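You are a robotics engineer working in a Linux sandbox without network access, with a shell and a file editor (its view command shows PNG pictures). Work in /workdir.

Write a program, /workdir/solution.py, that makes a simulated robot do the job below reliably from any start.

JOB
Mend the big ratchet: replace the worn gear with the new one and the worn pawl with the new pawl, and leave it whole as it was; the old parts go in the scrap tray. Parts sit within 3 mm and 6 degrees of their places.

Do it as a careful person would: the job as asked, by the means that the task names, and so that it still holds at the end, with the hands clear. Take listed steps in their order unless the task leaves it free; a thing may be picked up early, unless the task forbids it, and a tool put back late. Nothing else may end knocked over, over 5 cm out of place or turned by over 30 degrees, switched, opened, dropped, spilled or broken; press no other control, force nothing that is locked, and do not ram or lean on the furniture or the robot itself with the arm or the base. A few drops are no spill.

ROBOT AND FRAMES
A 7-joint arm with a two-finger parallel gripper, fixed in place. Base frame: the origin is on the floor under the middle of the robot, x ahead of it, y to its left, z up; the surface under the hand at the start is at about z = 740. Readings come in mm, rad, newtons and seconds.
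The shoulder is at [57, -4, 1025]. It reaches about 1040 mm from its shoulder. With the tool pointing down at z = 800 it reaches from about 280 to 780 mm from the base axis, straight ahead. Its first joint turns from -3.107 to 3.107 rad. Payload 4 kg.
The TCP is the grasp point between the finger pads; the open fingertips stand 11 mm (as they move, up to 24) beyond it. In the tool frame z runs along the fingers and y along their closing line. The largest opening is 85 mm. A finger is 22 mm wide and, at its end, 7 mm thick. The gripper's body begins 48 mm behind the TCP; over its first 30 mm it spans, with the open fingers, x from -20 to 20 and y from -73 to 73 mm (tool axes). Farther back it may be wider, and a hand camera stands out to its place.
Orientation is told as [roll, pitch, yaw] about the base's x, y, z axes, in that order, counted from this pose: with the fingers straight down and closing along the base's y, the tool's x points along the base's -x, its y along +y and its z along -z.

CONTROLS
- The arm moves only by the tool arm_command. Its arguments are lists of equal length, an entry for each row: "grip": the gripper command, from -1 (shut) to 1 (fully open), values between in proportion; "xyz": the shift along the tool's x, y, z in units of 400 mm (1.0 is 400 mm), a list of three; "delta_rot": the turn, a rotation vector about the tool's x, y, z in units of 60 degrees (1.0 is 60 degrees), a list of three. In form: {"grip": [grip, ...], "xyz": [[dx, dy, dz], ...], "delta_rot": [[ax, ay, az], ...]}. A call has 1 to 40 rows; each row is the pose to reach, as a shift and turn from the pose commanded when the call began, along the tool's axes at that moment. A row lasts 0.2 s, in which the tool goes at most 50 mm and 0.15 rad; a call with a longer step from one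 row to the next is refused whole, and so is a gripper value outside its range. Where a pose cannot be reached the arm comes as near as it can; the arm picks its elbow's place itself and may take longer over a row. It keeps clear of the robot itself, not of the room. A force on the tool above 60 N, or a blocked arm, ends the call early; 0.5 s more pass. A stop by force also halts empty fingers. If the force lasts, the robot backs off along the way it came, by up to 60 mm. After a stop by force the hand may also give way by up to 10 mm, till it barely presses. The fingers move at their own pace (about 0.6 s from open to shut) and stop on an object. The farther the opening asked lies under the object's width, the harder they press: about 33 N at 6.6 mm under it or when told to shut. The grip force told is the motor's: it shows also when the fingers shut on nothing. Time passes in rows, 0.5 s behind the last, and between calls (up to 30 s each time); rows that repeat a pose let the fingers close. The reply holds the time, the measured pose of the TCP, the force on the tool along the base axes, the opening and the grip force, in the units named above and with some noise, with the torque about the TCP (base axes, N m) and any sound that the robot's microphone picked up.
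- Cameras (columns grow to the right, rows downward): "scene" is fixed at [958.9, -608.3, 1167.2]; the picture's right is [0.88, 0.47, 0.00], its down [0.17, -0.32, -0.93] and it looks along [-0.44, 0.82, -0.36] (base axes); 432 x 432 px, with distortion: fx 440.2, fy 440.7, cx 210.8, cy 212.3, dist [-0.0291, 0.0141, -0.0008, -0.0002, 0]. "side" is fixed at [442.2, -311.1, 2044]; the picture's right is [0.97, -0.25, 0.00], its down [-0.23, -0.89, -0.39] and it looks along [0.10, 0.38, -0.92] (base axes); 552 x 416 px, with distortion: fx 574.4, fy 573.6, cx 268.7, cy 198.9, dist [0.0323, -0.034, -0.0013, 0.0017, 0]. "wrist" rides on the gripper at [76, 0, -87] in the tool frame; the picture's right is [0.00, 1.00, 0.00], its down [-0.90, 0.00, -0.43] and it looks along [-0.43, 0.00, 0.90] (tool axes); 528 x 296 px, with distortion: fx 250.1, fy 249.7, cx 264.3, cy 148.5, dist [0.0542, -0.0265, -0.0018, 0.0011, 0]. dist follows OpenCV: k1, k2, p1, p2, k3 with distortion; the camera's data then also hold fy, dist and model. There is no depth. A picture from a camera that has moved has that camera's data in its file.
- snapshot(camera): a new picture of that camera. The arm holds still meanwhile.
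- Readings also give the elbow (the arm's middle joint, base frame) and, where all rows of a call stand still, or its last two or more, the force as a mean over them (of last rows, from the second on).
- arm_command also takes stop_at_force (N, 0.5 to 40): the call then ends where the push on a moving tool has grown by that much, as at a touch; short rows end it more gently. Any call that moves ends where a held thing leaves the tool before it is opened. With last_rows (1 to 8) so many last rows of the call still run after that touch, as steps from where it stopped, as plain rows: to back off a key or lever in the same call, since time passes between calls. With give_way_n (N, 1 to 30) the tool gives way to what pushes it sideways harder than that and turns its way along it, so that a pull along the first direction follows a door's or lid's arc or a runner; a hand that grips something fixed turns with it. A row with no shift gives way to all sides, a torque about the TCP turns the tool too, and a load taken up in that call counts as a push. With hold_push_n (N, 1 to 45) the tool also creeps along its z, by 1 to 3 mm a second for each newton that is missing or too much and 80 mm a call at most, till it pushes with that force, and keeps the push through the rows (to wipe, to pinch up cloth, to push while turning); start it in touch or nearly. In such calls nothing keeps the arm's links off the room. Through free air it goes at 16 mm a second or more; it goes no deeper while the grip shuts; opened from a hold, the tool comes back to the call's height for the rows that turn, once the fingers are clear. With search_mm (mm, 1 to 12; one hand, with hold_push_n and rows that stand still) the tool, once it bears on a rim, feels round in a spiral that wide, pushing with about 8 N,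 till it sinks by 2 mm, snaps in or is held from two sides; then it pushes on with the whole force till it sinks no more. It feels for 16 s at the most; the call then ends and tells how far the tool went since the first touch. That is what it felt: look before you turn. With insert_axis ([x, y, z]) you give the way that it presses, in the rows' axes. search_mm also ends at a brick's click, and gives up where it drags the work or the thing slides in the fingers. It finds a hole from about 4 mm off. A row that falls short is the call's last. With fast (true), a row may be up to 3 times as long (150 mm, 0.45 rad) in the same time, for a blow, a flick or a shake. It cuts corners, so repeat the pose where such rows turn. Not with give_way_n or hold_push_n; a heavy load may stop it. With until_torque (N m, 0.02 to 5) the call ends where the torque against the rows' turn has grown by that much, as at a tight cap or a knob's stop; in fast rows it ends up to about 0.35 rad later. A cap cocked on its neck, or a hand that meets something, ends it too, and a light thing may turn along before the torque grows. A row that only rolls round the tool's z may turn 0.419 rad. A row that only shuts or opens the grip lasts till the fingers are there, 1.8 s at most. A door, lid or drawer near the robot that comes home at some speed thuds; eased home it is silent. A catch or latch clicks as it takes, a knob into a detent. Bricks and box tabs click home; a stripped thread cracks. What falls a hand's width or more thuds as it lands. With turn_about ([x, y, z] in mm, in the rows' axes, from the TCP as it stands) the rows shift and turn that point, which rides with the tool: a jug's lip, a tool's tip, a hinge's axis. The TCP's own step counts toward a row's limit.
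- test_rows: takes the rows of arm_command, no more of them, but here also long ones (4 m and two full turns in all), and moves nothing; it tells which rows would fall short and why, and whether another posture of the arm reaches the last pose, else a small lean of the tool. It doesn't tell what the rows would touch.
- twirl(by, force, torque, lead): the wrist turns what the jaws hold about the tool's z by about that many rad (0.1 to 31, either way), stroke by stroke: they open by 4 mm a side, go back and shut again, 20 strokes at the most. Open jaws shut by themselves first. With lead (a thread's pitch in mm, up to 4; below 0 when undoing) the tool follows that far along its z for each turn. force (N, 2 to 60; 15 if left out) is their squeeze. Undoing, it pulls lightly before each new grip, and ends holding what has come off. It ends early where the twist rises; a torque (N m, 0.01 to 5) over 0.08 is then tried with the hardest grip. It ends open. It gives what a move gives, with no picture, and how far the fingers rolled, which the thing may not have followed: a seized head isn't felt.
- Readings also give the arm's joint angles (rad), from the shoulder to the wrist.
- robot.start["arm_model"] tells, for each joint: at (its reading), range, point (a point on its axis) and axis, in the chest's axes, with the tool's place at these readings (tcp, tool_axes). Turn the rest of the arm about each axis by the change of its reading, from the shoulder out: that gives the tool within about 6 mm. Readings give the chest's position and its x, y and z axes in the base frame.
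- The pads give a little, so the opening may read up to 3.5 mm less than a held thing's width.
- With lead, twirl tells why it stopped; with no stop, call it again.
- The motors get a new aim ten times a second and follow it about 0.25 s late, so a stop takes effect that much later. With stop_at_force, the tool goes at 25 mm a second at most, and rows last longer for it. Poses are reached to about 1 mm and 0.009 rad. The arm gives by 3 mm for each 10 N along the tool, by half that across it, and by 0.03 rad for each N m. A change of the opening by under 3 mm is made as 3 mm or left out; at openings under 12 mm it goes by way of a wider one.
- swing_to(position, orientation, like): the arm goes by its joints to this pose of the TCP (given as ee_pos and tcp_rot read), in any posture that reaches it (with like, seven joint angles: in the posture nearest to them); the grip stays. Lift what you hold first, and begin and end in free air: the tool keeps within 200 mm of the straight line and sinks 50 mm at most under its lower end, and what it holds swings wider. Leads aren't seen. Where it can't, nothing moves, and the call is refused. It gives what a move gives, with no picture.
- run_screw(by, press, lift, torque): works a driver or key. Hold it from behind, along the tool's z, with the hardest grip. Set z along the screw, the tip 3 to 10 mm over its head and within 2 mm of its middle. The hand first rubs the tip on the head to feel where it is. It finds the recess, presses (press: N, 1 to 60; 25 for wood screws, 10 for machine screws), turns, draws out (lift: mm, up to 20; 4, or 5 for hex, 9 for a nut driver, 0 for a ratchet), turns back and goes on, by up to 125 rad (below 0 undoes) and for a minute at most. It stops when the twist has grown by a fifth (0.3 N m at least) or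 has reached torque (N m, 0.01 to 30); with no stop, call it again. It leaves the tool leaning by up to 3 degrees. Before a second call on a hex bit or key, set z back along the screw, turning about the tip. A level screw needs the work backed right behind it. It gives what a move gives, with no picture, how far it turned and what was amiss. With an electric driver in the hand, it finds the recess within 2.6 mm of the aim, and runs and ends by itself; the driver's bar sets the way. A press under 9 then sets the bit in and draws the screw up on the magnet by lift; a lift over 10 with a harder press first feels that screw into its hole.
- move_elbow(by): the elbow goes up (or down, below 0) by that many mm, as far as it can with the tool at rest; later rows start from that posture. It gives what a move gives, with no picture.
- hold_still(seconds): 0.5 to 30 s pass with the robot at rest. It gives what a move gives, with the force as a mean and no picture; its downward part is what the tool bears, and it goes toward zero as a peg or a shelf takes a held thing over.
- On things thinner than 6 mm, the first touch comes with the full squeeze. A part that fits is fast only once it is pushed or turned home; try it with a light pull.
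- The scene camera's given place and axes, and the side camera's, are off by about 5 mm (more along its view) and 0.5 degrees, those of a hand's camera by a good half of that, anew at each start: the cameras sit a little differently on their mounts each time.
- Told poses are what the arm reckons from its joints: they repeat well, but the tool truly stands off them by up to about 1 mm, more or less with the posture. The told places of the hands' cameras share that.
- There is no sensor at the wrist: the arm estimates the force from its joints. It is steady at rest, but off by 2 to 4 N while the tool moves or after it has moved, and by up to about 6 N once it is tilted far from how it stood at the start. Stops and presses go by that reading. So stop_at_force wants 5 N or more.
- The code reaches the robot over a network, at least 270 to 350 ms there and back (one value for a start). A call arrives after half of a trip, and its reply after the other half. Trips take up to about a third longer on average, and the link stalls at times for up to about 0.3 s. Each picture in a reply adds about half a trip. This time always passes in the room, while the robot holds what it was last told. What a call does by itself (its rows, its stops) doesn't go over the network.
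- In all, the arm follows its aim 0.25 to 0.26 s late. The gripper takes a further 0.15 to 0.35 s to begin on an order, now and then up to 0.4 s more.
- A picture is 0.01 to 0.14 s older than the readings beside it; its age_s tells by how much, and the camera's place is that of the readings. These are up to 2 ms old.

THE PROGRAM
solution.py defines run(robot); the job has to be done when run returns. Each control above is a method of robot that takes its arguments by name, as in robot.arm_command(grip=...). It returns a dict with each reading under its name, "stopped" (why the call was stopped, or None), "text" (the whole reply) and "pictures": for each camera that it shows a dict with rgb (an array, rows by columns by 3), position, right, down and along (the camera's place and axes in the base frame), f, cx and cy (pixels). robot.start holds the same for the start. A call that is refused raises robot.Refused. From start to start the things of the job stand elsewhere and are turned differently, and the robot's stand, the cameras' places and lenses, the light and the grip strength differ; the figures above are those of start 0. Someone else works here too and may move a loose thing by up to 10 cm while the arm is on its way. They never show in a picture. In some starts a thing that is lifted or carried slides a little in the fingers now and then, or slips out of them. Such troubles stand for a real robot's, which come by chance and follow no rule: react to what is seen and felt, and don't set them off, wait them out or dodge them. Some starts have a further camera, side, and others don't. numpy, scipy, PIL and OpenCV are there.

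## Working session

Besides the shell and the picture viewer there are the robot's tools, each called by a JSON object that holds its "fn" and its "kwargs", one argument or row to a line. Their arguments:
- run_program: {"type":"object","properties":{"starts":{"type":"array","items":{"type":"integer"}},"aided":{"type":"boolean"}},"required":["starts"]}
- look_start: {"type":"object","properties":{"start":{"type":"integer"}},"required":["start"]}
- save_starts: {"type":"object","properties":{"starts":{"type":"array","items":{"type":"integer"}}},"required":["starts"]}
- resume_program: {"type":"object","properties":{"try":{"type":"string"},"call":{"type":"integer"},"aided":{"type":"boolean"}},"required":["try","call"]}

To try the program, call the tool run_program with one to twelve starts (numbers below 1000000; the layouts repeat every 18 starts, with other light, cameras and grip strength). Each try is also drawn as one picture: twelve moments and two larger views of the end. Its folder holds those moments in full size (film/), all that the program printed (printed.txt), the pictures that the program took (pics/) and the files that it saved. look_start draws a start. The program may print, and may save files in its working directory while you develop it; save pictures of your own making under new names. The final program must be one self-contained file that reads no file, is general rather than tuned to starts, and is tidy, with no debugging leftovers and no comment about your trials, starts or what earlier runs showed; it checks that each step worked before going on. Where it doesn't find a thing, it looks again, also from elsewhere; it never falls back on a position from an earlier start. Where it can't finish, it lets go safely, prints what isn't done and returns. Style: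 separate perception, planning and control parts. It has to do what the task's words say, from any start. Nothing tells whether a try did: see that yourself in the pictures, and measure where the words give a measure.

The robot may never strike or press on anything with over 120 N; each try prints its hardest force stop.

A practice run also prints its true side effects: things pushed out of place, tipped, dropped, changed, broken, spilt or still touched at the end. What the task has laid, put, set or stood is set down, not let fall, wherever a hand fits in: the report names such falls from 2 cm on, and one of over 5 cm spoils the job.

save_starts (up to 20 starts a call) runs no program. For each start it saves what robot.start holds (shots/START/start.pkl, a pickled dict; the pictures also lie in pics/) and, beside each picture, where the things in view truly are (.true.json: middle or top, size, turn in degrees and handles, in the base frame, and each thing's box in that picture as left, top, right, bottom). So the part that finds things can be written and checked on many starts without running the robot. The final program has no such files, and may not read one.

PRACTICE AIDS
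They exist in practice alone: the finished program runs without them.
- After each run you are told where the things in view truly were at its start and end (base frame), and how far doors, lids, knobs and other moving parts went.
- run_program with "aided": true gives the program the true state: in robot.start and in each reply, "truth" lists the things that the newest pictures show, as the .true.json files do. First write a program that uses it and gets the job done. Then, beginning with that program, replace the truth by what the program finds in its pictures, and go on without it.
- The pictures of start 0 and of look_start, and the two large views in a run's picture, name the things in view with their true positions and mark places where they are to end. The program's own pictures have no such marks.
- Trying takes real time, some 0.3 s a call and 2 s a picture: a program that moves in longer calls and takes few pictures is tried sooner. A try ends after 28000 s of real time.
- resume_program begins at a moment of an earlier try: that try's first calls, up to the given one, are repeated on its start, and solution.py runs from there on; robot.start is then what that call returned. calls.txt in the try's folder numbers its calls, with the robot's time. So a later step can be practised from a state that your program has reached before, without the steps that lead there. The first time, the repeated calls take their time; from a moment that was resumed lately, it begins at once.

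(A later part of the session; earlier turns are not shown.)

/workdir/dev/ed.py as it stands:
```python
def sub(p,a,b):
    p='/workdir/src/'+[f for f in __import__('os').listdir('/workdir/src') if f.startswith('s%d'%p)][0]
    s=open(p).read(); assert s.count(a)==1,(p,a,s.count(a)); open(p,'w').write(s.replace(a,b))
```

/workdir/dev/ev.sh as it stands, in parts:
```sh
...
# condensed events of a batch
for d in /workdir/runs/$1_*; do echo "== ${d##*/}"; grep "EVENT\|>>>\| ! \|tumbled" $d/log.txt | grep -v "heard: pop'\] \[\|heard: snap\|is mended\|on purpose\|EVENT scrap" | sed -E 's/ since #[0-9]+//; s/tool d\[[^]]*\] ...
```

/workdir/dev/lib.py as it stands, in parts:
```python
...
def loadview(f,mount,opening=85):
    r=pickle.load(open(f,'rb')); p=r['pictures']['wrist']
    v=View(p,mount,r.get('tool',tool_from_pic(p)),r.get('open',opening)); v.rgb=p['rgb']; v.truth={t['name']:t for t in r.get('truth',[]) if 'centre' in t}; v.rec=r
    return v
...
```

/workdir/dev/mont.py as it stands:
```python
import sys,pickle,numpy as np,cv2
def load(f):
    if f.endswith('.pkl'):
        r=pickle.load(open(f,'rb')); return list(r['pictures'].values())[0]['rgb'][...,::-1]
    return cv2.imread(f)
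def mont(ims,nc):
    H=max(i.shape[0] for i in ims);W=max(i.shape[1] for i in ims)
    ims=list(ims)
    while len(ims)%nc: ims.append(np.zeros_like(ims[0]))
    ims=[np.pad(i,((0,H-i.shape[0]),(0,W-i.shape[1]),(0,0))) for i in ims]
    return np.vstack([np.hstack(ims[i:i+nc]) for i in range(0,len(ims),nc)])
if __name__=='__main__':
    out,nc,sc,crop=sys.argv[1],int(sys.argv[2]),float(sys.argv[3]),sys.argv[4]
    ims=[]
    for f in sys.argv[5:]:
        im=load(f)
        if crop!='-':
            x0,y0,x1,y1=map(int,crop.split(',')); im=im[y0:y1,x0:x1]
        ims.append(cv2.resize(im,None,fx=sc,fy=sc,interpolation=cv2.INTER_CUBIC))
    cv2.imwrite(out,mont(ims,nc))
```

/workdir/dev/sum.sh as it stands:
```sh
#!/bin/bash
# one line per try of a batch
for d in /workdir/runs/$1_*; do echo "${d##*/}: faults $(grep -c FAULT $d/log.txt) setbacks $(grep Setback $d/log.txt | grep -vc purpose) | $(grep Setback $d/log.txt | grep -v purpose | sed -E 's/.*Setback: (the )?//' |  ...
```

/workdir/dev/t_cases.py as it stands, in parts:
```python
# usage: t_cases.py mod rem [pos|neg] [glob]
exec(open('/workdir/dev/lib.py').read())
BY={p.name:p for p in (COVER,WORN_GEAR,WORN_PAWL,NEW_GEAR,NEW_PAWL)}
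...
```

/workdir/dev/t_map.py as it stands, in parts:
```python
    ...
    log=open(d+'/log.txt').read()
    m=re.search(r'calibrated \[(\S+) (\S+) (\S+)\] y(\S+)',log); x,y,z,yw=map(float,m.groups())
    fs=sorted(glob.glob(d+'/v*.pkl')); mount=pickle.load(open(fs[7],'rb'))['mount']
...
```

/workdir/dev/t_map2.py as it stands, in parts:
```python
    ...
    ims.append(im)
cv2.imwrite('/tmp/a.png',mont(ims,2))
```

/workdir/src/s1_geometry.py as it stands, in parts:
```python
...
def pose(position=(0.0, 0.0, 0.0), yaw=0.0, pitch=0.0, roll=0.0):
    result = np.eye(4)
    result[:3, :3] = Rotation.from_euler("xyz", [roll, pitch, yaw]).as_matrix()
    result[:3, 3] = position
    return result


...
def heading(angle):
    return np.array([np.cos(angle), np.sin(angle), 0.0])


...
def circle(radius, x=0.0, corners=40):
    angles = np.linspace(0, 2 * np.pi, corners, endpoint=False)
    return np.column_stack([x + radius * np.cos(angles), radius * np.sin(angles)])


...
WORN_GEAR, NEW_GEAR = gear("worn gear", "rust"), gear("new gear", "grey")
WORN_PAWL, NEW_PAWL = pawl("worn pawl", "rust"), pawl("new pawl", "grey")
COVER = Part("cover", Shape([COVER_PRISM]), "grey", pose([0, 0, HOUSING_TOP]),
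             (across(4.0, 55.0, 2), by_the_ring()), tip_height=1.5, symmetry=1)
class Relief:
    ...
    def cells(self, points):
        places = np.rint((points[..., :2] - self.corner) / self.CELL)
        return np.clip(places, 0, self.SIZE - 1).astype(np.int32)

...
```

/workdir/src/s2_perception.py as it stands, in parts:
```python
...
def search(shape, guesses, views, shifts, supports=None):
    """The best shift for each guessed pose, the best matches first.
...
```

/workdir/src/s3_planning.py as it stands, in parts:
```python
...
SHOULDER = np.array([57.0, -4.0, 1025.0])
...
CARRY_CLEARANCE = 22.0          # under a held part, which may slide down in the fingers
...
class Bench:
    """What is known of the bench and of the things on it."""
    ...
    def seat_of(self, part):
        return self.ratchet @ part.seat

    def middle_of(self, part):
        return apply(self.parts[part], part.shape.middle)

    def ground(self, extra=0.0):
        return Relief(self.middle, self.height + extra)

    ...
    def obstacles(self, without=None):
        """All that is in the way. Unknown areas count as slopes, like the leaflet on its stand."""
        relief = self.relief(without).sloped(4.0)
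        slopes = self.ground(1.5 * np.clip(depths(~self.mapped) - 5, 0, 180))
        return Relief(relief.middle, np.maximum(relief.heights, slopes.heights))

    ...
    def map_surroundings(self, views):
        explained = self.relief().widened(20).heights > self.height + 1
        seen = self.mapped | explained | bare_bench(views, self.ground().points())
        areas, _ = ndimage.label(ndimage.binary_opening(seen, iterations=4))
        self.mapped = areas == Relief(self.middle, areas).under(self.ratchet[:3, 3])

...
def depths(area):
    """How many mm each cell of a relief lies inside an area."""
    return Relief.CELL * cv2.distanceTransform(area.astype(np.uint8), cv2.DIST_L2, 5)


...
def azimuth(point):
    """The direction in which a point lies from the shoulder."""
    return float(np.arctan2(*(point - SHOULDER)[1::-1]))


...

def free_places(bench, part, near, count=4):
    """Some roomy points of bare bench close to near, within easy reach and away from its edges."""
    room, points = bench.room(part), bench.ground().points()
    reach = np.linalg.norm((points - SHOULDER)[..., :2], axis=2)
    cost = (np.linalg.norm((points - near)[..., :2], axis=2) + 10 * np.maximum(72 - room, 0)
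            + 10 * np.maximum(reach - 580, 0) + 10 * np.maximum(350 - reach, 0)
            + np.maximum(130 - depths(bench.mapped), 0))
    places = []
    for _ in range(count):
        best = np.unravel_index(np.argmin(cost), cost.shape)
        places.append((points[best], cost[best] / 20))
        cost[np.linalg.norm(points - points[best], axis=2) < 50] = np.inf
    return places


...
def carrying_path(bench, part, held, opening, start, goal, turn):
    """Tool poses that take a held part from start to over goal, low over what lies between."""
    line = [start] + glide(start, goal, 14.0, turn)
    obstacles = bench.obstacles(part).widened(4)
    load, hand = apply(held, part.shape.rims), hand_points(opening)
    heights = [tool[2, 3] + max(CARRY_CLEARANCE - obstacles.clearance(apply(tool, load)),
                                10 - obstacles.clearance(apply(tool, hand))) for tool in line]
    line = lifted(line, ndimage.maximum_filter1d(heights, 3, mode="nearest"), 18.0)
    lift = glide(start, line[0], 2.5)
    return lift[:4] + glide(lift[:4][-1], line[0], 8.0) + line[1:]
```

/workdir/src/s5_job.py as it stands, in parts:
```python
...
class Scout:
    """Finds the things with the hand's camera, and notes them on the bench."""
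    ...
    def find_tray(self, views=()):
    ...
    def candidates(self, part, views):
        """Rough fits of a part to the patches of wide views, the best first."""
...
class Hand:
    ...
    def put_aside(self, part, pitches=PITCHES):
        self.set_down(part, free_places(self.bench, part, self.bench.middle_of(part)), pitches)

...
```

{"fn": "run_program", "kwargs": {
  "starts": [18,19,20,21,22,23,24,25,26,27,28,29],
  "aided": true
}}

```text
start 18: the program ran to its end; ended at 534 s after 214 calls; force stops 0; side effects: none; picture: runs/028_start18/film.png
truly, at the start (base frame, mm): new pawl middle [553.0, 202.0, 761.0], turned -145.0 degrees; new gear middle [507.0, 455.0, 765.0], turned -103.0 degrees; ratchet cover middle [479.0, 164.0, 780.0], turned -45.0 degrees; worn gear middle [470.0, 173.0, 782.0], turned -45.0 degrees; worn pawl middle [492.0, 151.0, 778.0], turned -45.0 degrees; scrap tray top [354.0, 255.0, 744.0], turned -45.0 degrees; scrap tray middle [354.0, 255.0, 756.0], turned -45.0 degrees; work shorts middle [158.0, 653.0, 743.0], its own corners (two of the hem, then the upper outer ends) [[214.0, 260.0, 746.0], [-235.0, 709.0, 746.0], [188.0, 964.0, 747.0], [466.0, 685.0, 750.0]], the middle of its top edge [329.0, 824.0, 743.0], 100% lying open
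truly, at the end (base frame, mm): new pawl middle [492.0, 151.0, 778.0], turned -46.0 degrees; new gear middle [470.0, 173.0, 782.0], turned -135.0 degrees; ratchet cover middle [479.0, 164.0, 780.0], turned -45.0 degrees; worn gear middle [334.0, 234.0, 769.0], turned -60.0 degrees; worn pawl middle [398.0, 254.0, 765.0], turned -57.0 degrees; scrap tray top [354.0, 255.0, 744.0], turned -45.0 degrees; scrap tray middle [354.0, 255.0, 756.0], turned -45.0 degrees; leaflet middle [822.0, 403.0, 873.0], turned -44.0 degrees
The ratchet is mended.

start 19: the program ran to its end; ended at 646 s after 247 calls; force stops 0; side effects: none; picture: runs/028_start19/film.png
truly, at the start (base frame, mm): new pawl middle [663.0, 401.0, 761.0], turned 106.0 degrees; new gear middle [520.0, 497.0, 765.0], turned 90.0 degrees; ratchet cover middle [550.0, 306.0, 780.0], turned -45.0 degrees; worn gear middle [541.0, 315.0, 782.0], turned -45.0 degrees; worn pawl middle [563.0, 292.0, 778.0], turned -45.0 degrees; scrap tray top [424.0, 396.0, 744.0], turned -45.0 degrees
truly, at the end (base frame, mm): new pawl middle [564.0, 292.0, 778.0], turned -45.0 degrees; new gear middle [541.0, 315.0, 782.0], turned 46.0 degrees; ratchet cover middle [550.0, 306.0, 780.0], turned -45.0 degrees; worn gear middle [405.0, 375.0, 769.0], turned -60.0 degrees; worn pawl middle [447.0, 418.0, 765.0], turned -60.0 degrees; scrap tray top [424.0, 396.0, 744.0], turned -45.0 degrees; scrap tray middle [424.0, 396.0, 756.0], turned -45.0 degrees; leaflet middle [896.0, 532.0, 873.0], turned -49.0 degrees
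The ratchet is mended.

start 20: the program ran to its end; ended at 518 s after 212 calls; force stops 0; side effects: none; picture: runs/028_start20/film.png
truly, at the start (base frame, mm): new pawl middle [644.0, 110.0, 761.0], turned -137.0 degrees; new gear middle [537.0, 338.0, 765.0], turned -67.0 degrees; ratchet cover middle [479.0, 164.0, 780.0], turned -45.0 degrees; worn gear middle [470.0, 173.0, 782.0], turned -45.0 degrees; worn pawl middle [492.0, 151.0, 778.0], turned -45.0 degrees; scrap tray top [354.0, 255.0, 744.0], turned -45.0 degrees; scrap tray middle [354.0, 255.0, 756.0], turned -45.0 degrees; work shorts middle [158.0, 653.0, 743.0], its own corners (two of the hem, then the upper outer ends) [[214.0, 260.0, 746.0], [-235.0, 709.0, 746.0], [188.0, 964.0, 747.0], [466.0, 685.0, 750.0]], the middle of its top edge [329.0, 824.0, 743.0], 100% lying open
truly, at the end (base frame, mm): new pawl middle [493.0, 151.0, 778.0], turned -45.0 degrees; new gear middle [471.0, 174.0, 782.0], turned -135.0 degrees; ratchet cover middle [479.0, 164.0, 780.0], turned -45.0 degrees; worn gear middle [323.0, 239.0, 769.0], turned -60.0 degrees; worn pawl middle [369.0, 283.0, 765.0], turned -120.0 degrees; scrap tray top [345.0, 261.0, 744.0], turned -46.0 degrees; scrap tray middle [345.0, 261.0, 756.0], turned -46.0 degrees; leaflet middle [765.0, 449.0, 873.0], turned -44.0 degrees
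The ratchet is mended.

start 21: the program ran to its end; ended at 1283 s after 445 calls; force stops 0; side effects: mend cover on the floor; picture: runs/028_start21/film.png
truly, at the start (base frame, mm): new pawl middle [477.0, 544.0, 761.0], turned -9.0 degrees; new gear middle [462.0, 362.0, 765.0], turned -22.0 degrees; ratchet cover middle [409.0, 305.0, 780.0], turned -45.0 degrees; worn gear middle [400.0, 315.0, 782.0], turned -45.0 degrees; worn pawl middle [422.0, 292.0, 778.0], turned -45.0 degrees; scrap tray top [283.0, 396.0, 744.0], turned -45.0 degrees; scrap tray middle [283.0, 396.0, 756.0], turned -45.0 degrees
truly, at the end (base frame, mm): new pawl middle [477.0, 544.0, 761.0], turned -9.0 degrees; new gear middle [462.0, 362.0, 765.0], turned -22.0 degrees; ratchet cover middle [777.0, 273.0, 24.0], turned -170.0 degrees; worn gear middle [399.0, 315.0, 782.0], turned -45.0 degrees; worn pawl middle [422.0, 292.0, 778.0], turned -45.0 degrees; scrap tray top [283.0, 396.0, 744.0], turned -45.0 degrees; scrap tray middle [283.0, 396.0, 756.0], turned -45.0 degrees
Not done: take the cover off; put the worn gear in the scrap tray; put the worn pawl in the scrap tray; measure the empty housing; fit the new pawl; fit the new gear; put the cover back on

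start 22: the program ran to its end; ended at 614 s after 240 calls; force stops 0; side effects: none; picture: runs/028_start22/film.png
truly, at the start (base frame, mm): new pawl middle [568.0, 140.0, 761.0], turned -44.0 degrees; new gear middle [563.0, 293.0, 765.0], turned -146.0 degrees; ratchet cover middle [479.0, 164.0, 780.0], turned -45.0 degrees; worn gear middle [470.0, 173.0, 782.0], turned -45.0 degrees; worn pawl middle [492.0, 151.0, 778.0], turned -45.0 degrees; scrap tray top [354.0, 255.0, 744.0], turned -45.0 degrees; scrap tray middle [354.0, 255.0, 756.0], turned -45.0 degrees
truly, at the end (base frame, mm): new pawl middle [492.0, 151.0, 778.0], turned -45.0 degrees; new gear middle [470.0, 174.0, 782.0], turned 135.0 degrees; ratchet cover middle [479.0, 164.0, 780.0], turned -45.0 degrees; worn gear middle [334.0, 232.0, 769.0], turned -30.0 degrees; worn pawl middle [377.0, 273.0, 765.0], turned -30.0 degrees; scrap tray top [354.0, 255.0, 744.0], turned -45.0 degrees; scrap tray middle [354.0, 255.0, 756.0], turned -45.0 degrees; leaflet middle [809.0, 381.0, 873.0], turned -45.0 degrees
The ratchet is mended.

start 23: the program ran to its end; ended at 437 s after 177 calls; force stops 0; side effects: none; picture: runs/028_start23/film.png
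truly, at the start (base frame, mm): new pawl middle [517.0, 359.0, 761.0], turned -1.0 degrees; new gear middle [554.0, 286.0, 765.0], turned 33.0 degrees; ratchet cover middle [409.0, 306.0, 780.0], turned -45.0 degrees; worn gear middle [399.0, 315.0, 782.0], turned -45.0 degrees; worn pawl middle [422.0, 292.0, 778.0], turned -45.0 degrees; scrap tray top [283.0, 396.0, 744.0], turned -45.0 degrees; scrap tray middle [283.0, 396.0, 756.0], turned -45.0 degrees; leaflet middle [560.0, 556.0, 873.0], turned -34.0 degrees
truly, at the end (base frame, mm): new pawl middle [422.0, 293.0, 778.0], turned -45.0 degrees; new gear middle [399.0, 315.0, 782.0], turned 45.0 degrees; ratchet cover middle [409.0, 306.0, 780.0], turned -45.0 degrees; worn gear middle [229.0, 387.0, 761.0], turned -131.0 degrees; worn pawl middle [284.0, 391.0, 754.0], turned -167.0 degrees; scrap tray top [282.0, 396.0, 744.0], turned -45.0 degrees; scrap tray middle [282.0, 396.0, 756.0], turned -45.0 degrees; leaflet middle [560.0, 556.0, 873.0], turned -34.0 degrees
The ratchet is mended.

start 24: the program ran to its end; ended at 410 s after 162 calls; force stops 0; side effects: none; picture: runs/028_start24/film.png
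truly, at the start (base frame, mm): new pawl middle [640.0, 280.0, 761.0], turned -113.0 degrees; new gear middle [452.0, 508.0, 765.0], turned -96.0 degrees; ratchet cover middle [479.0, 306.0, 780.0], turned -45.0 degrees; worn gear middle [470.0, 315.0, 782.0], turned -45.0 degrees; worn pawl middle [492.0, 292.0, 778.0], turned -45.0 degrees; scrap tray top [353.0, 396.0, 744.0], turned -45.0 degrees; scrap tray middle [353.0, 396.0, 756.0], turned -45.0 degrees
truly, at the end (base frame, mm): new pawl middle [493.0, 292.0, 778.0], turned -45.0 degrees; new gear middle [471.0, 315.0, 782.0], turned -45.0 degrees; ratchet cover middle [479.0, 306.0, 780.0], turned -45.0 degrees; worn gear middle [335.0, 376.0, 769.0], turned -31.0 degrees; worn pawl middle [362.0, 349.0, 754.0], turned -111.0 degrees; scrap tray top [353.0, 396.0, 744.0], turned -45.0 degrees; scrap tray middle [353.0, 396.0, 756.0], turned -45.0 degrees; leaflet middle [770.0, 467.0, 873.0], turned -33.0 degrees
The ratchet is mended.

start 25: the program ran to its end; ended at 521 s after 215 calls; force stops 0; side effects: none; picture: runs/028_start25/film.png
truly, at the start (base frame, mm): new pawl middle [612.0, 208.0, 761.0], turned -178.0 degrees; new gear middle [542.0, 338.0, 765.0], turned 149.0 degrees; ratchet cover middle [479.0, 235.0, 780.0], turned -45.0 degrees; worn gear middle [470.0, 244.0, 782.0], turned -45.0 degrees; worn pawl middle [492.0, 222.0, 778.0], turned -45.0 degrees; scrap tray top [353.0, 325.0, 744.0], turned -45.0 degrees; scrap tray middle [353.0, 325.0, 756.0], turned -45.0 degrees
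truly, at the end (base frame, mm): new pawl middle [493.0, 221.0, 778.0], turned -45.0 degrees; new gear middle [470.0, 243.0, 782.0], turned -135.0 degrees; ratchet cover middle [479.0, 235.0, 780.0], turned -45.0 degrees; worn gear middle [335.0, 305.0, 769.0], turned -60.0 degrees; worn pawl middle [404.0, 325.0, 754.0], turned 99.0 degrees; scrap tray top [354.0, 325.0, 744.0], turned -45.0 degrees; scrap tray middle [354.0, 325.0, 756.0], turned -45.0 degrees; leaflet middle [773.0, 454.0, 873.0], turned -49.0 degrees
The ratchet is mended.

start 26: the program ran to its end; ended at 660 s after 267 calls; force stops 0; side effects: none; picture: runs/028_start26/film.png
truly, at the start (base frame, mm): new pawl middle [478.0, 412.0, 761.0], turned -76.0 degrees; new gear middle [341.0, 213.0, 765.0], turned 43.0 degrees; ratchet cover middle [373.0, 270.0, 780.0], turned -45.0 degrees; worn gear middle [364.0, 279.0, 782.0], turned -45.0 degrees; worn pawl middle [386.0, 257.0, 778.0], turned -45.0 degrees; scrap tray top [247.0, 361.0, 744.0], turned -45.0 degrees
truly, at the end (base frame, mm): new pawl middle [387.0, 257.0, 778.0], turned -46.0 degrees; new gear middle [365.0, 280.0, 782.0], turned 134.0 degrees; ratchet cover middle [373.0, 270.0, 780.0], turned -46.0 degrees; worn gear middle [229.0, 340.0, 769.0], turned -60.0 degrees; worn pawl middle [274.0, 383.0, 754.0], turned 29.0 degrees; scrap tray top [247.0, 361.0, 744.0], turned -45.0 degrees; scrap tray middle [247.0, 361.0, 756.0], turned -45.0 degrees; leaflet middle [735.0, 427.0, 873.0], turned -50.0 degrees
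The ratchet is mended.

start 27: the program ran to its end; ended at 604 s after 246 calls; force stops 0; side effects: none; picture: runs/028_start27/film.png
truly, at the start (base frame, mm): new pawl middle [362.0, 292.0, 761.0], turned 75.0 degrees; new gear middle [343.0, 162.0, 765.0], turned -123.0 degrees; ratchet cover middle [409.0, 235.0, 780.0], turned -45.0 degrees; worn gear middle [399.0, 244.0, 782.0], turned -45.0 degrees; worn pawl middle [422.0, 222.0, 778.0], turned -45.0 degrees; scrap tray top [445.0, 380.0, 744.0], turned -122.0 degrees; scrap tray middle [445.0, 380.0, 756.0], turned -122.0 degrees
truly, at the end (base frame, mm): new pawl middle [421.0, 222.0, 778.0], turned -45.0 degrees; new gear middle [399.0, 244.0, 782.0], turned -135.0 degrees; ratchet cover middle [409.0, 235.0, 780.0], turned -46.0 degrees; worn gear middle [423.0, 396.0, 769.0], turned -60.0 degrees; worn pawl middle [472.0, 365.0, 765.0], turned -60.0 degrees; scrap tray top [445.0, 380.0, 744.0], turned -122.0 degrees; scrap tray middle [445.0, 380.0, 756.0], turned -122.0 degrees; leaflet middle [733.0, 438.0, 873.0], turned -44.0 degrees
The ratchet is mended.

start 28: the program ran to its end; ended at 424 s after 175 calls; force stops 0; side effects: none; picture: runs/028_start28/film.png
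truly, at the start (base frame, mm): new pawl middle [414.0, 377.0, 761.0], turned -177.0 degrees; new gear middle [520.0, 405.0, 765.0], turned 80.0 degrees; ratchet cover middle [373.0, 270.0, 780.0], turned -45.0 degrees; worn gear middle [364.0, 279.0, 782.0], turned -45.0 degrees; worn pawl middle [386.0, 257.0, 778.0], turned -45.0 degrees; scrap tray top [247.0, 361.0, 744.0], turned -45.0 degrees
truly, at the end (base frame, mm): new pawl middle [386.0, 257.0, 778.0], turned -45.0 degrees; new gear middle [364.0, 280.0, 782.0], turned 45.0 degrees; ratchet cover middle [373.0, 270.0, 780.0], turned -45.0 degrees; worn gear middle [230.0, 338.0, 769.0], turned -60.0 degrees; worn pawl middle [295.0, 356.0, 765.0], turned -54.0 degrees; scrap tray top [248.0, 360.0, 744.0], turned -46.0 degrees; scrap tray middle [248.0, 360.0, 756.0], turned -46.0 degrees; leaflet middle [708.0, 494.0, 873.0], turned -47.0 degrees
The ratchet is mended.

start 29: the program ran to its end; ended at 285 s after 122 calls; force stops 0; side effects: none; picture: runs/028_start29/film.png
truly, at the start (base frame, mm): new pawl middle [218.0, 498.0, 761.0], turned 36.0 degrees; new gear middle [358.0, 551.0, 765.0], turned -16.0 degrees; ratchet cover middle [273.0, 405.0, 780.0], turned 0.0 degrees; worn gear middle [260.0, 405.0, 782.0], turned 0.0 degrees; worn pawl middle [292.0, 405.0, 778.0], turned 0.0 degrees; scrap tray top [120.0, 380.0, 744.0], turned 0.0 degrees; scrap tray middle [120.0, 380.0, 756.0], turned 0.0 degrees
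truly, at the end (base frame, mm): new pawl middle [292.0, 405.0, 778.0], turned -1.0 degrees; new gear middle [260.0, 405.0, 782.0], turned -90.0 degrees; ratchet cover middle [273.0, 405.0, 780.0], turned 0.0 degrees; worn gear middle [121.0, 412.0, 769.0], turned 0.0 degrees; worn pawl middle [121.0, 351.0, 765.0], turned 0.0 degrees; scrap tray top [120.0, 380.0, 744.0], turned 0.0 degrees; scrap tray middle [120.0, 380.0, 756.0], turned 0.0 degrees; leaflet middle [304.0, 781.0, 873.0], turned -10.0 degrees
The ratchet is mended.
```

```bash
cd /workdir && dev/sum.sh 028
```

```text
028_start18: faults 4 setbacks 1 | 1 new pawl does not stand yet; | #214 t534 >>> The ratchet is mended.
028_start19: faults 2 setbacks 2 | 1 held thing left the tool;1 new pawl does not stand yet; | #247 t646 >>> The ratchet is mended.
028_start20: faults 4 setbacks 0 |  | #212 t518 >>> The ratchet is mended.
028_start21: faults 1 setbacks 11 | 1 cover was not found;2 arm fell short of a pose;8 cover was not found; | #445 t1283 >>> Not done: take the cover off; put the worn ge
028_start22: faults 4 setbacks 1 | 1 new pawl had to be dragged into the open; | #240 t614 >>> The ratchet is mended.
028_start23: faults 4 setbacks 1 | 1 cover had to be dragged into the open; | #177 t436 >>> The ratchet is mended.
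028_start24: faults 3 setbacks 0 |  | #162 t410 >>> The ratchet is mended.
028_start25: faults 4 setbacks 1 | 1 new pawl had to be dragged into the open; | #215 t521 >>> The ratchet is mended.
028_start26: faults 4 setbacks 2 | 1 worn pawl had to be dragged into the open;1 new gear does not stand yet; | #267 t659 >>> The ratchet is mended.
028_start27: faults 4 setbacks 2 | 2 arm fell short of a pose; | #246 t604 >>> The ratchet is mended.
028_start28: faults 4 setbacks 0 |  | #175 t424 >>> The ratchet is mended.
028_start29: faults 0 setbacks 0 |  | #122 t284 >>> The ratchet is mended.
```

```bash
cd /workdir && f() { grep "EVENT\|>>>\| ! \|tumbled\|grasped\|lower" runs/028_start$1/log.txt | grep -v "on purpose\|EVENT scrap" | sed -E 's/ since #[0-9]+//; s/tool d\[[^]]*\] //; s/ z \[[^]]*\]//; s/\.0([] ,])/\1/g; s/ t[0-9]+ / /; s/>>> //; s/; the commanded pose is//; s/ratchet cover/cover/; s/approached as far as the arm can: //' | cut -c1-140; }; f 21 | head -8; sed -n '23,28p' runs/028_start21/joints.txt | sed -E 's/ \[[^]]*\]//' | cut -c1-90; echo; f 27 | grep -B5 -A1 "fell short"; echo; f 18 | grep -B7 "stand yet"; echo; f 26 | grep -B7 "stand yet"
```

```text
#26 grasped cover 54.8 lean 0 True
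#26 FAULT cover 12 19
#27 EVENT cover: [409, 305, 780] -> [358, 142, 93] tilt 0->97
#27   !  ['heard: pop, thud'] [363.9, 266.7, 837.5] 80 [-0.9, -0.7, 0.1]
#28 EVENT cover: [358, 142, 93] -> [779, 274, 26] tilt 97->90
#29 EVENT cover: [779, 274, 26] -> [777, 273, 24] tilt 90->90
#41 tumbled cover [402.8 273.1 769.8] y142.6 t70.8 e0.06 c0.18 ERR [-386.5    5.9  746.8] TRUE y-170 t90 13s
#52   !  ['out of reach, row 8 (row 8: joint 4 at its end (1 is at the shoulder); short by 6 mm and 0.052 rad)'] [489.7, 628.5, 859.7] 85.2 
33 arm_command [407.6, 256.2, 850.6] [0.002, -0.002, -1.569] [233.1, 126.1, 1386.9] [1.0, 
35 arm_command [358.2, 306.0, 850.6] [0.0, 0.003, -3.14] [165.0, 195.1, 1383.1] [-0.9, 0.3
37 arm_command [396.6, 295.9, 840.0] [0.003, 0.003, -2.442] [211.1, 179.1, 1375.0] [-0.1, 
39 arm_command [417.9, 314.2, 860.4] [-0.005, 0.002, 0.964] [141.9, 289.0, 1320.0] [-0.2, 
40 arm_command [420.2, 315.7, 840.2] [-0.005, 0.0, 0.7] [143.9, 305.9, 1302.0] [-0.1, -0.4
42 arm_command [429.1, 398.5, 1011.2] [0.0, 0.354, 2.298] [111.1, 285.1, 1329.9] [-0.4, -0

#151 tumbled new pawl [307 277.4 749] y-128.2 t92.1 e0.47 c0.95 ERR [ 0.8  1.4 -1.6] TRUE y-29 t90 8s
#158 grasped new pawl 12.1 lean 10 False
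#163 lower new pawl True -1.9 pitch 65 ERR [-0.6 -0.8 -0.6] TRUE y-91 t23
#164 EVENT new pawl: [247, 305, 764] -> [256, 305, 761] tilt 23->0
#165   !  ['out of reach, row 4 (row 4: joint 6, 7 at its end (1 is at the shoulder); short by 9 mm and 0 rad)'] [281.8, 302.1, 792.8] 25.9 
#165 Setback: the arm fell short of a pose
#166   !  ['out of reach, row 2 (row 2: joint 6, 7 at its end (1 is at the shoulder); short by 18 mm and 0 rad)'] [280.8, 301.4, 809.3] 84.8
#168   !  ['out of reach, row 2 (row 2: joint 6, 7 at its end (1 is at the shoulder); short by 18 mm and 0 rad)'] [279.2, 299.6, 825.8] 84.8
#170   !  ['out of reach, row 1 (row 1: joint 6, 7 at its end (1 is at the shoulder); short by 8 mm and 0 rad)'] [278.6, 299, 834.9] 84.8 [2
#170 Setback: the arm fell short of a pose
#171   !  ['out of reach, row 2 (row 2: joint 6, 7 at its end (1 is at the shoulder); short by 14 mm and 0 rad)'] [277.3, 296.5, 847.6] 84.8

#70 EVENT new pawl: [553, 202, 762] -> [527, 176, 757] tilt 0->68
#80 tumbled new pawl [540.7 190.9 747.8] y-134.3 t68.8 e0.57 c0.95 ERR [-0.1  0.8 -0.6] TRUE y-135 t68 8s
#86 grasped new pawl 23.4 lean 9 False
#91 lower new pawl True 0.1 pitch 15 ERR [ 0.7  0.5 -1.5] TRUE y-118 t75
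#92 EVENT new pawl: [596, 199, 756] -> [595, 197, 751] tilt 75->90
#102 tumbled new pawl [605.9 216.4 750.5] y-119.2 t92.9 e0.50 c0.94 ERR [ 0.4  0.6 -0.8] TRUE y60 t90 9s
#110 grasped new pawl 11.9 lean 23 False
#110 Setback: the new pawl does not stand yet

#161 tumbled new gear [549 518.1 783.4] y128.9 t169.3 e0.18 c0.61 ERR [302.3 283.9   1.9] TRUE y146 t104 5s
#170 tumbled new gear [259.4 257.6 762.9] y-123.9 t104.9 e0.55 c0.95 ERR [ 1.1  0.1 -0.5] TRUE y146 t104 6s
#178 grasped new gear 19.2 lean 10 False
#181 lower new gear True 1.1 pitch 10 ERR [ 1.  -0.  -1.2] TRUE y150 t100
#182 EVENT new gear: [398, 422, 757] -> [397, 419, 756] tilt 100->107
#192 tumbled new gear [409.9 440.1 763.7] y-120.5 t107.8 e0.49 c0.95 ERR [0.8 0.6 0.1] TRUE y150 t107 5s
#200 grasped new gear 37.6 lean 18 False
#200 Setback: the new gear does not stand yet
```

```bash
cd /workdir && cat > /tmp/e.py <<'E'
exec(open('/workdir/dev/ed.py').read())
sub(3,'''def free_places(bench, part, near, count=4):
    """Some roomy points of bare bench close to near, within easy reach and away from its edges."""
    room, points = bench.room(part), bench.ground().points()
''','''def free_places(bench, part, count=4):
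    """Some roomy points of bare bench near a part, within easy reach and away from the edges.

    The cover can roll, so it goes beyond the ratchet, which then shields the bench's near edge.
    """
    room, points = bench.room(part), bench.ground().points()
    near = bench.middle if part.flat else bench.middle_of(part)
''')
sub(3,'''    cost = (np.linalg.norm((points - near)[..., :2], axis=2) + 10 * np.maximum(72 - room, 0)
            + 10 * np.maximum(reach - 580, 0) + 10 * np.maximum(350 - reach, 0)
            + np.maximum(130 - depths(bench.mapped), 0))
''','''    cost = (np.linalg.norm((points - near)[..., :2], axis=2) + 10 * np.maximum(66 - room, 0)
            + 10 * np.maximum(reach - (660 if part.flat else 580), 0) + 10 * np.maximum(350 - reach, 0)
            + np.maximum(120 - depths(bench.mapped), 0))
''')
sub(5,'free_places(self.bench, part, self.bench.middle_of(part))','free_places(self.bench, part)')
sub(3,'''    heights = [tool[2, 3] + max(CARRY_CLEARANCE - obstacles''','''    margin = min(CARRY_CLEARANCE, part.shape.height + 4)
    heights = [tool[2, 3] + max(margin - obstacles''')
E
python3 /tmp/e.py; cat > dev/t_park.py <<'E'
exec(open('/workdir/dev/lib.py').read())
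import re
ims=[]
for d in sorted(sum([glob.glob(a) for a in sys.argv[1:]],[])):
    log=open(d+'/log.txt').read()
    m=re.search(r'calibrated \[(\S+) (\S+) (\S+)\] y(\S+)',log); x,y,z,yw=map(float,m.groups())
    fs=sorted(glob.glob(d+'/v*.pkl')); mount=pickle.load(open(fs[7],'rb'))['mount']
    views=[loadview(f,mount) for f in fs[:3]]
    b=Bench(); b.height=z; b.ratchet=pose([x,y,z],np.radians(yw)); b.parts={p:b.seat_of(p) for p in (COVER,WORN_GEAR,WORN_PAWL)}
    b.middle=b.ratchet[:3,3]+80*heading(azimuth(b.ratchet[:3,3]))
    s=Scout(None,b); s.find_tray(views); b.map_surroundings(views)
    for part in (NEW_GEAR,NEW_PAWL): b.parts[part]=s.candidates(part,views)[0].pose
    b.map_surroundings(views)
    r=b.obstacles(); im=cv2.cvtColor(np.clip(255-(r.heights-z)*2.5,60,255).astype(np.uint8),cv2.COLOR_GRAY2BGR)
    for i,(p,c) in enumerate(free_places(b,COVER)): cv2.circle(im,tuple(r.cells(p)),14 if i==0 else 3,(0,0,255),2)
    cv2.circle(im,tuple(r.cells(SHOULDER)),8,(255,0,0),-1)
    im=im[::-1][110:390,110:390].copy(); cv2.putText(im,d[-2:],(5,20),0,.6,(0,255,255),2); ims.append(im[::4*1//4,::1])
cv2.imwrite('/tmp/a.png',cv2.resize(mont(ims,6),None,fx=.75,fy=.75,interpolation=cv2.INTER_AREA))
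E
python3 dev/t_park.py 'runs/028_*' 'runs/024_start3[2-5]' runs/023_start30 runs/017_start31
```

```text
(no output)
```

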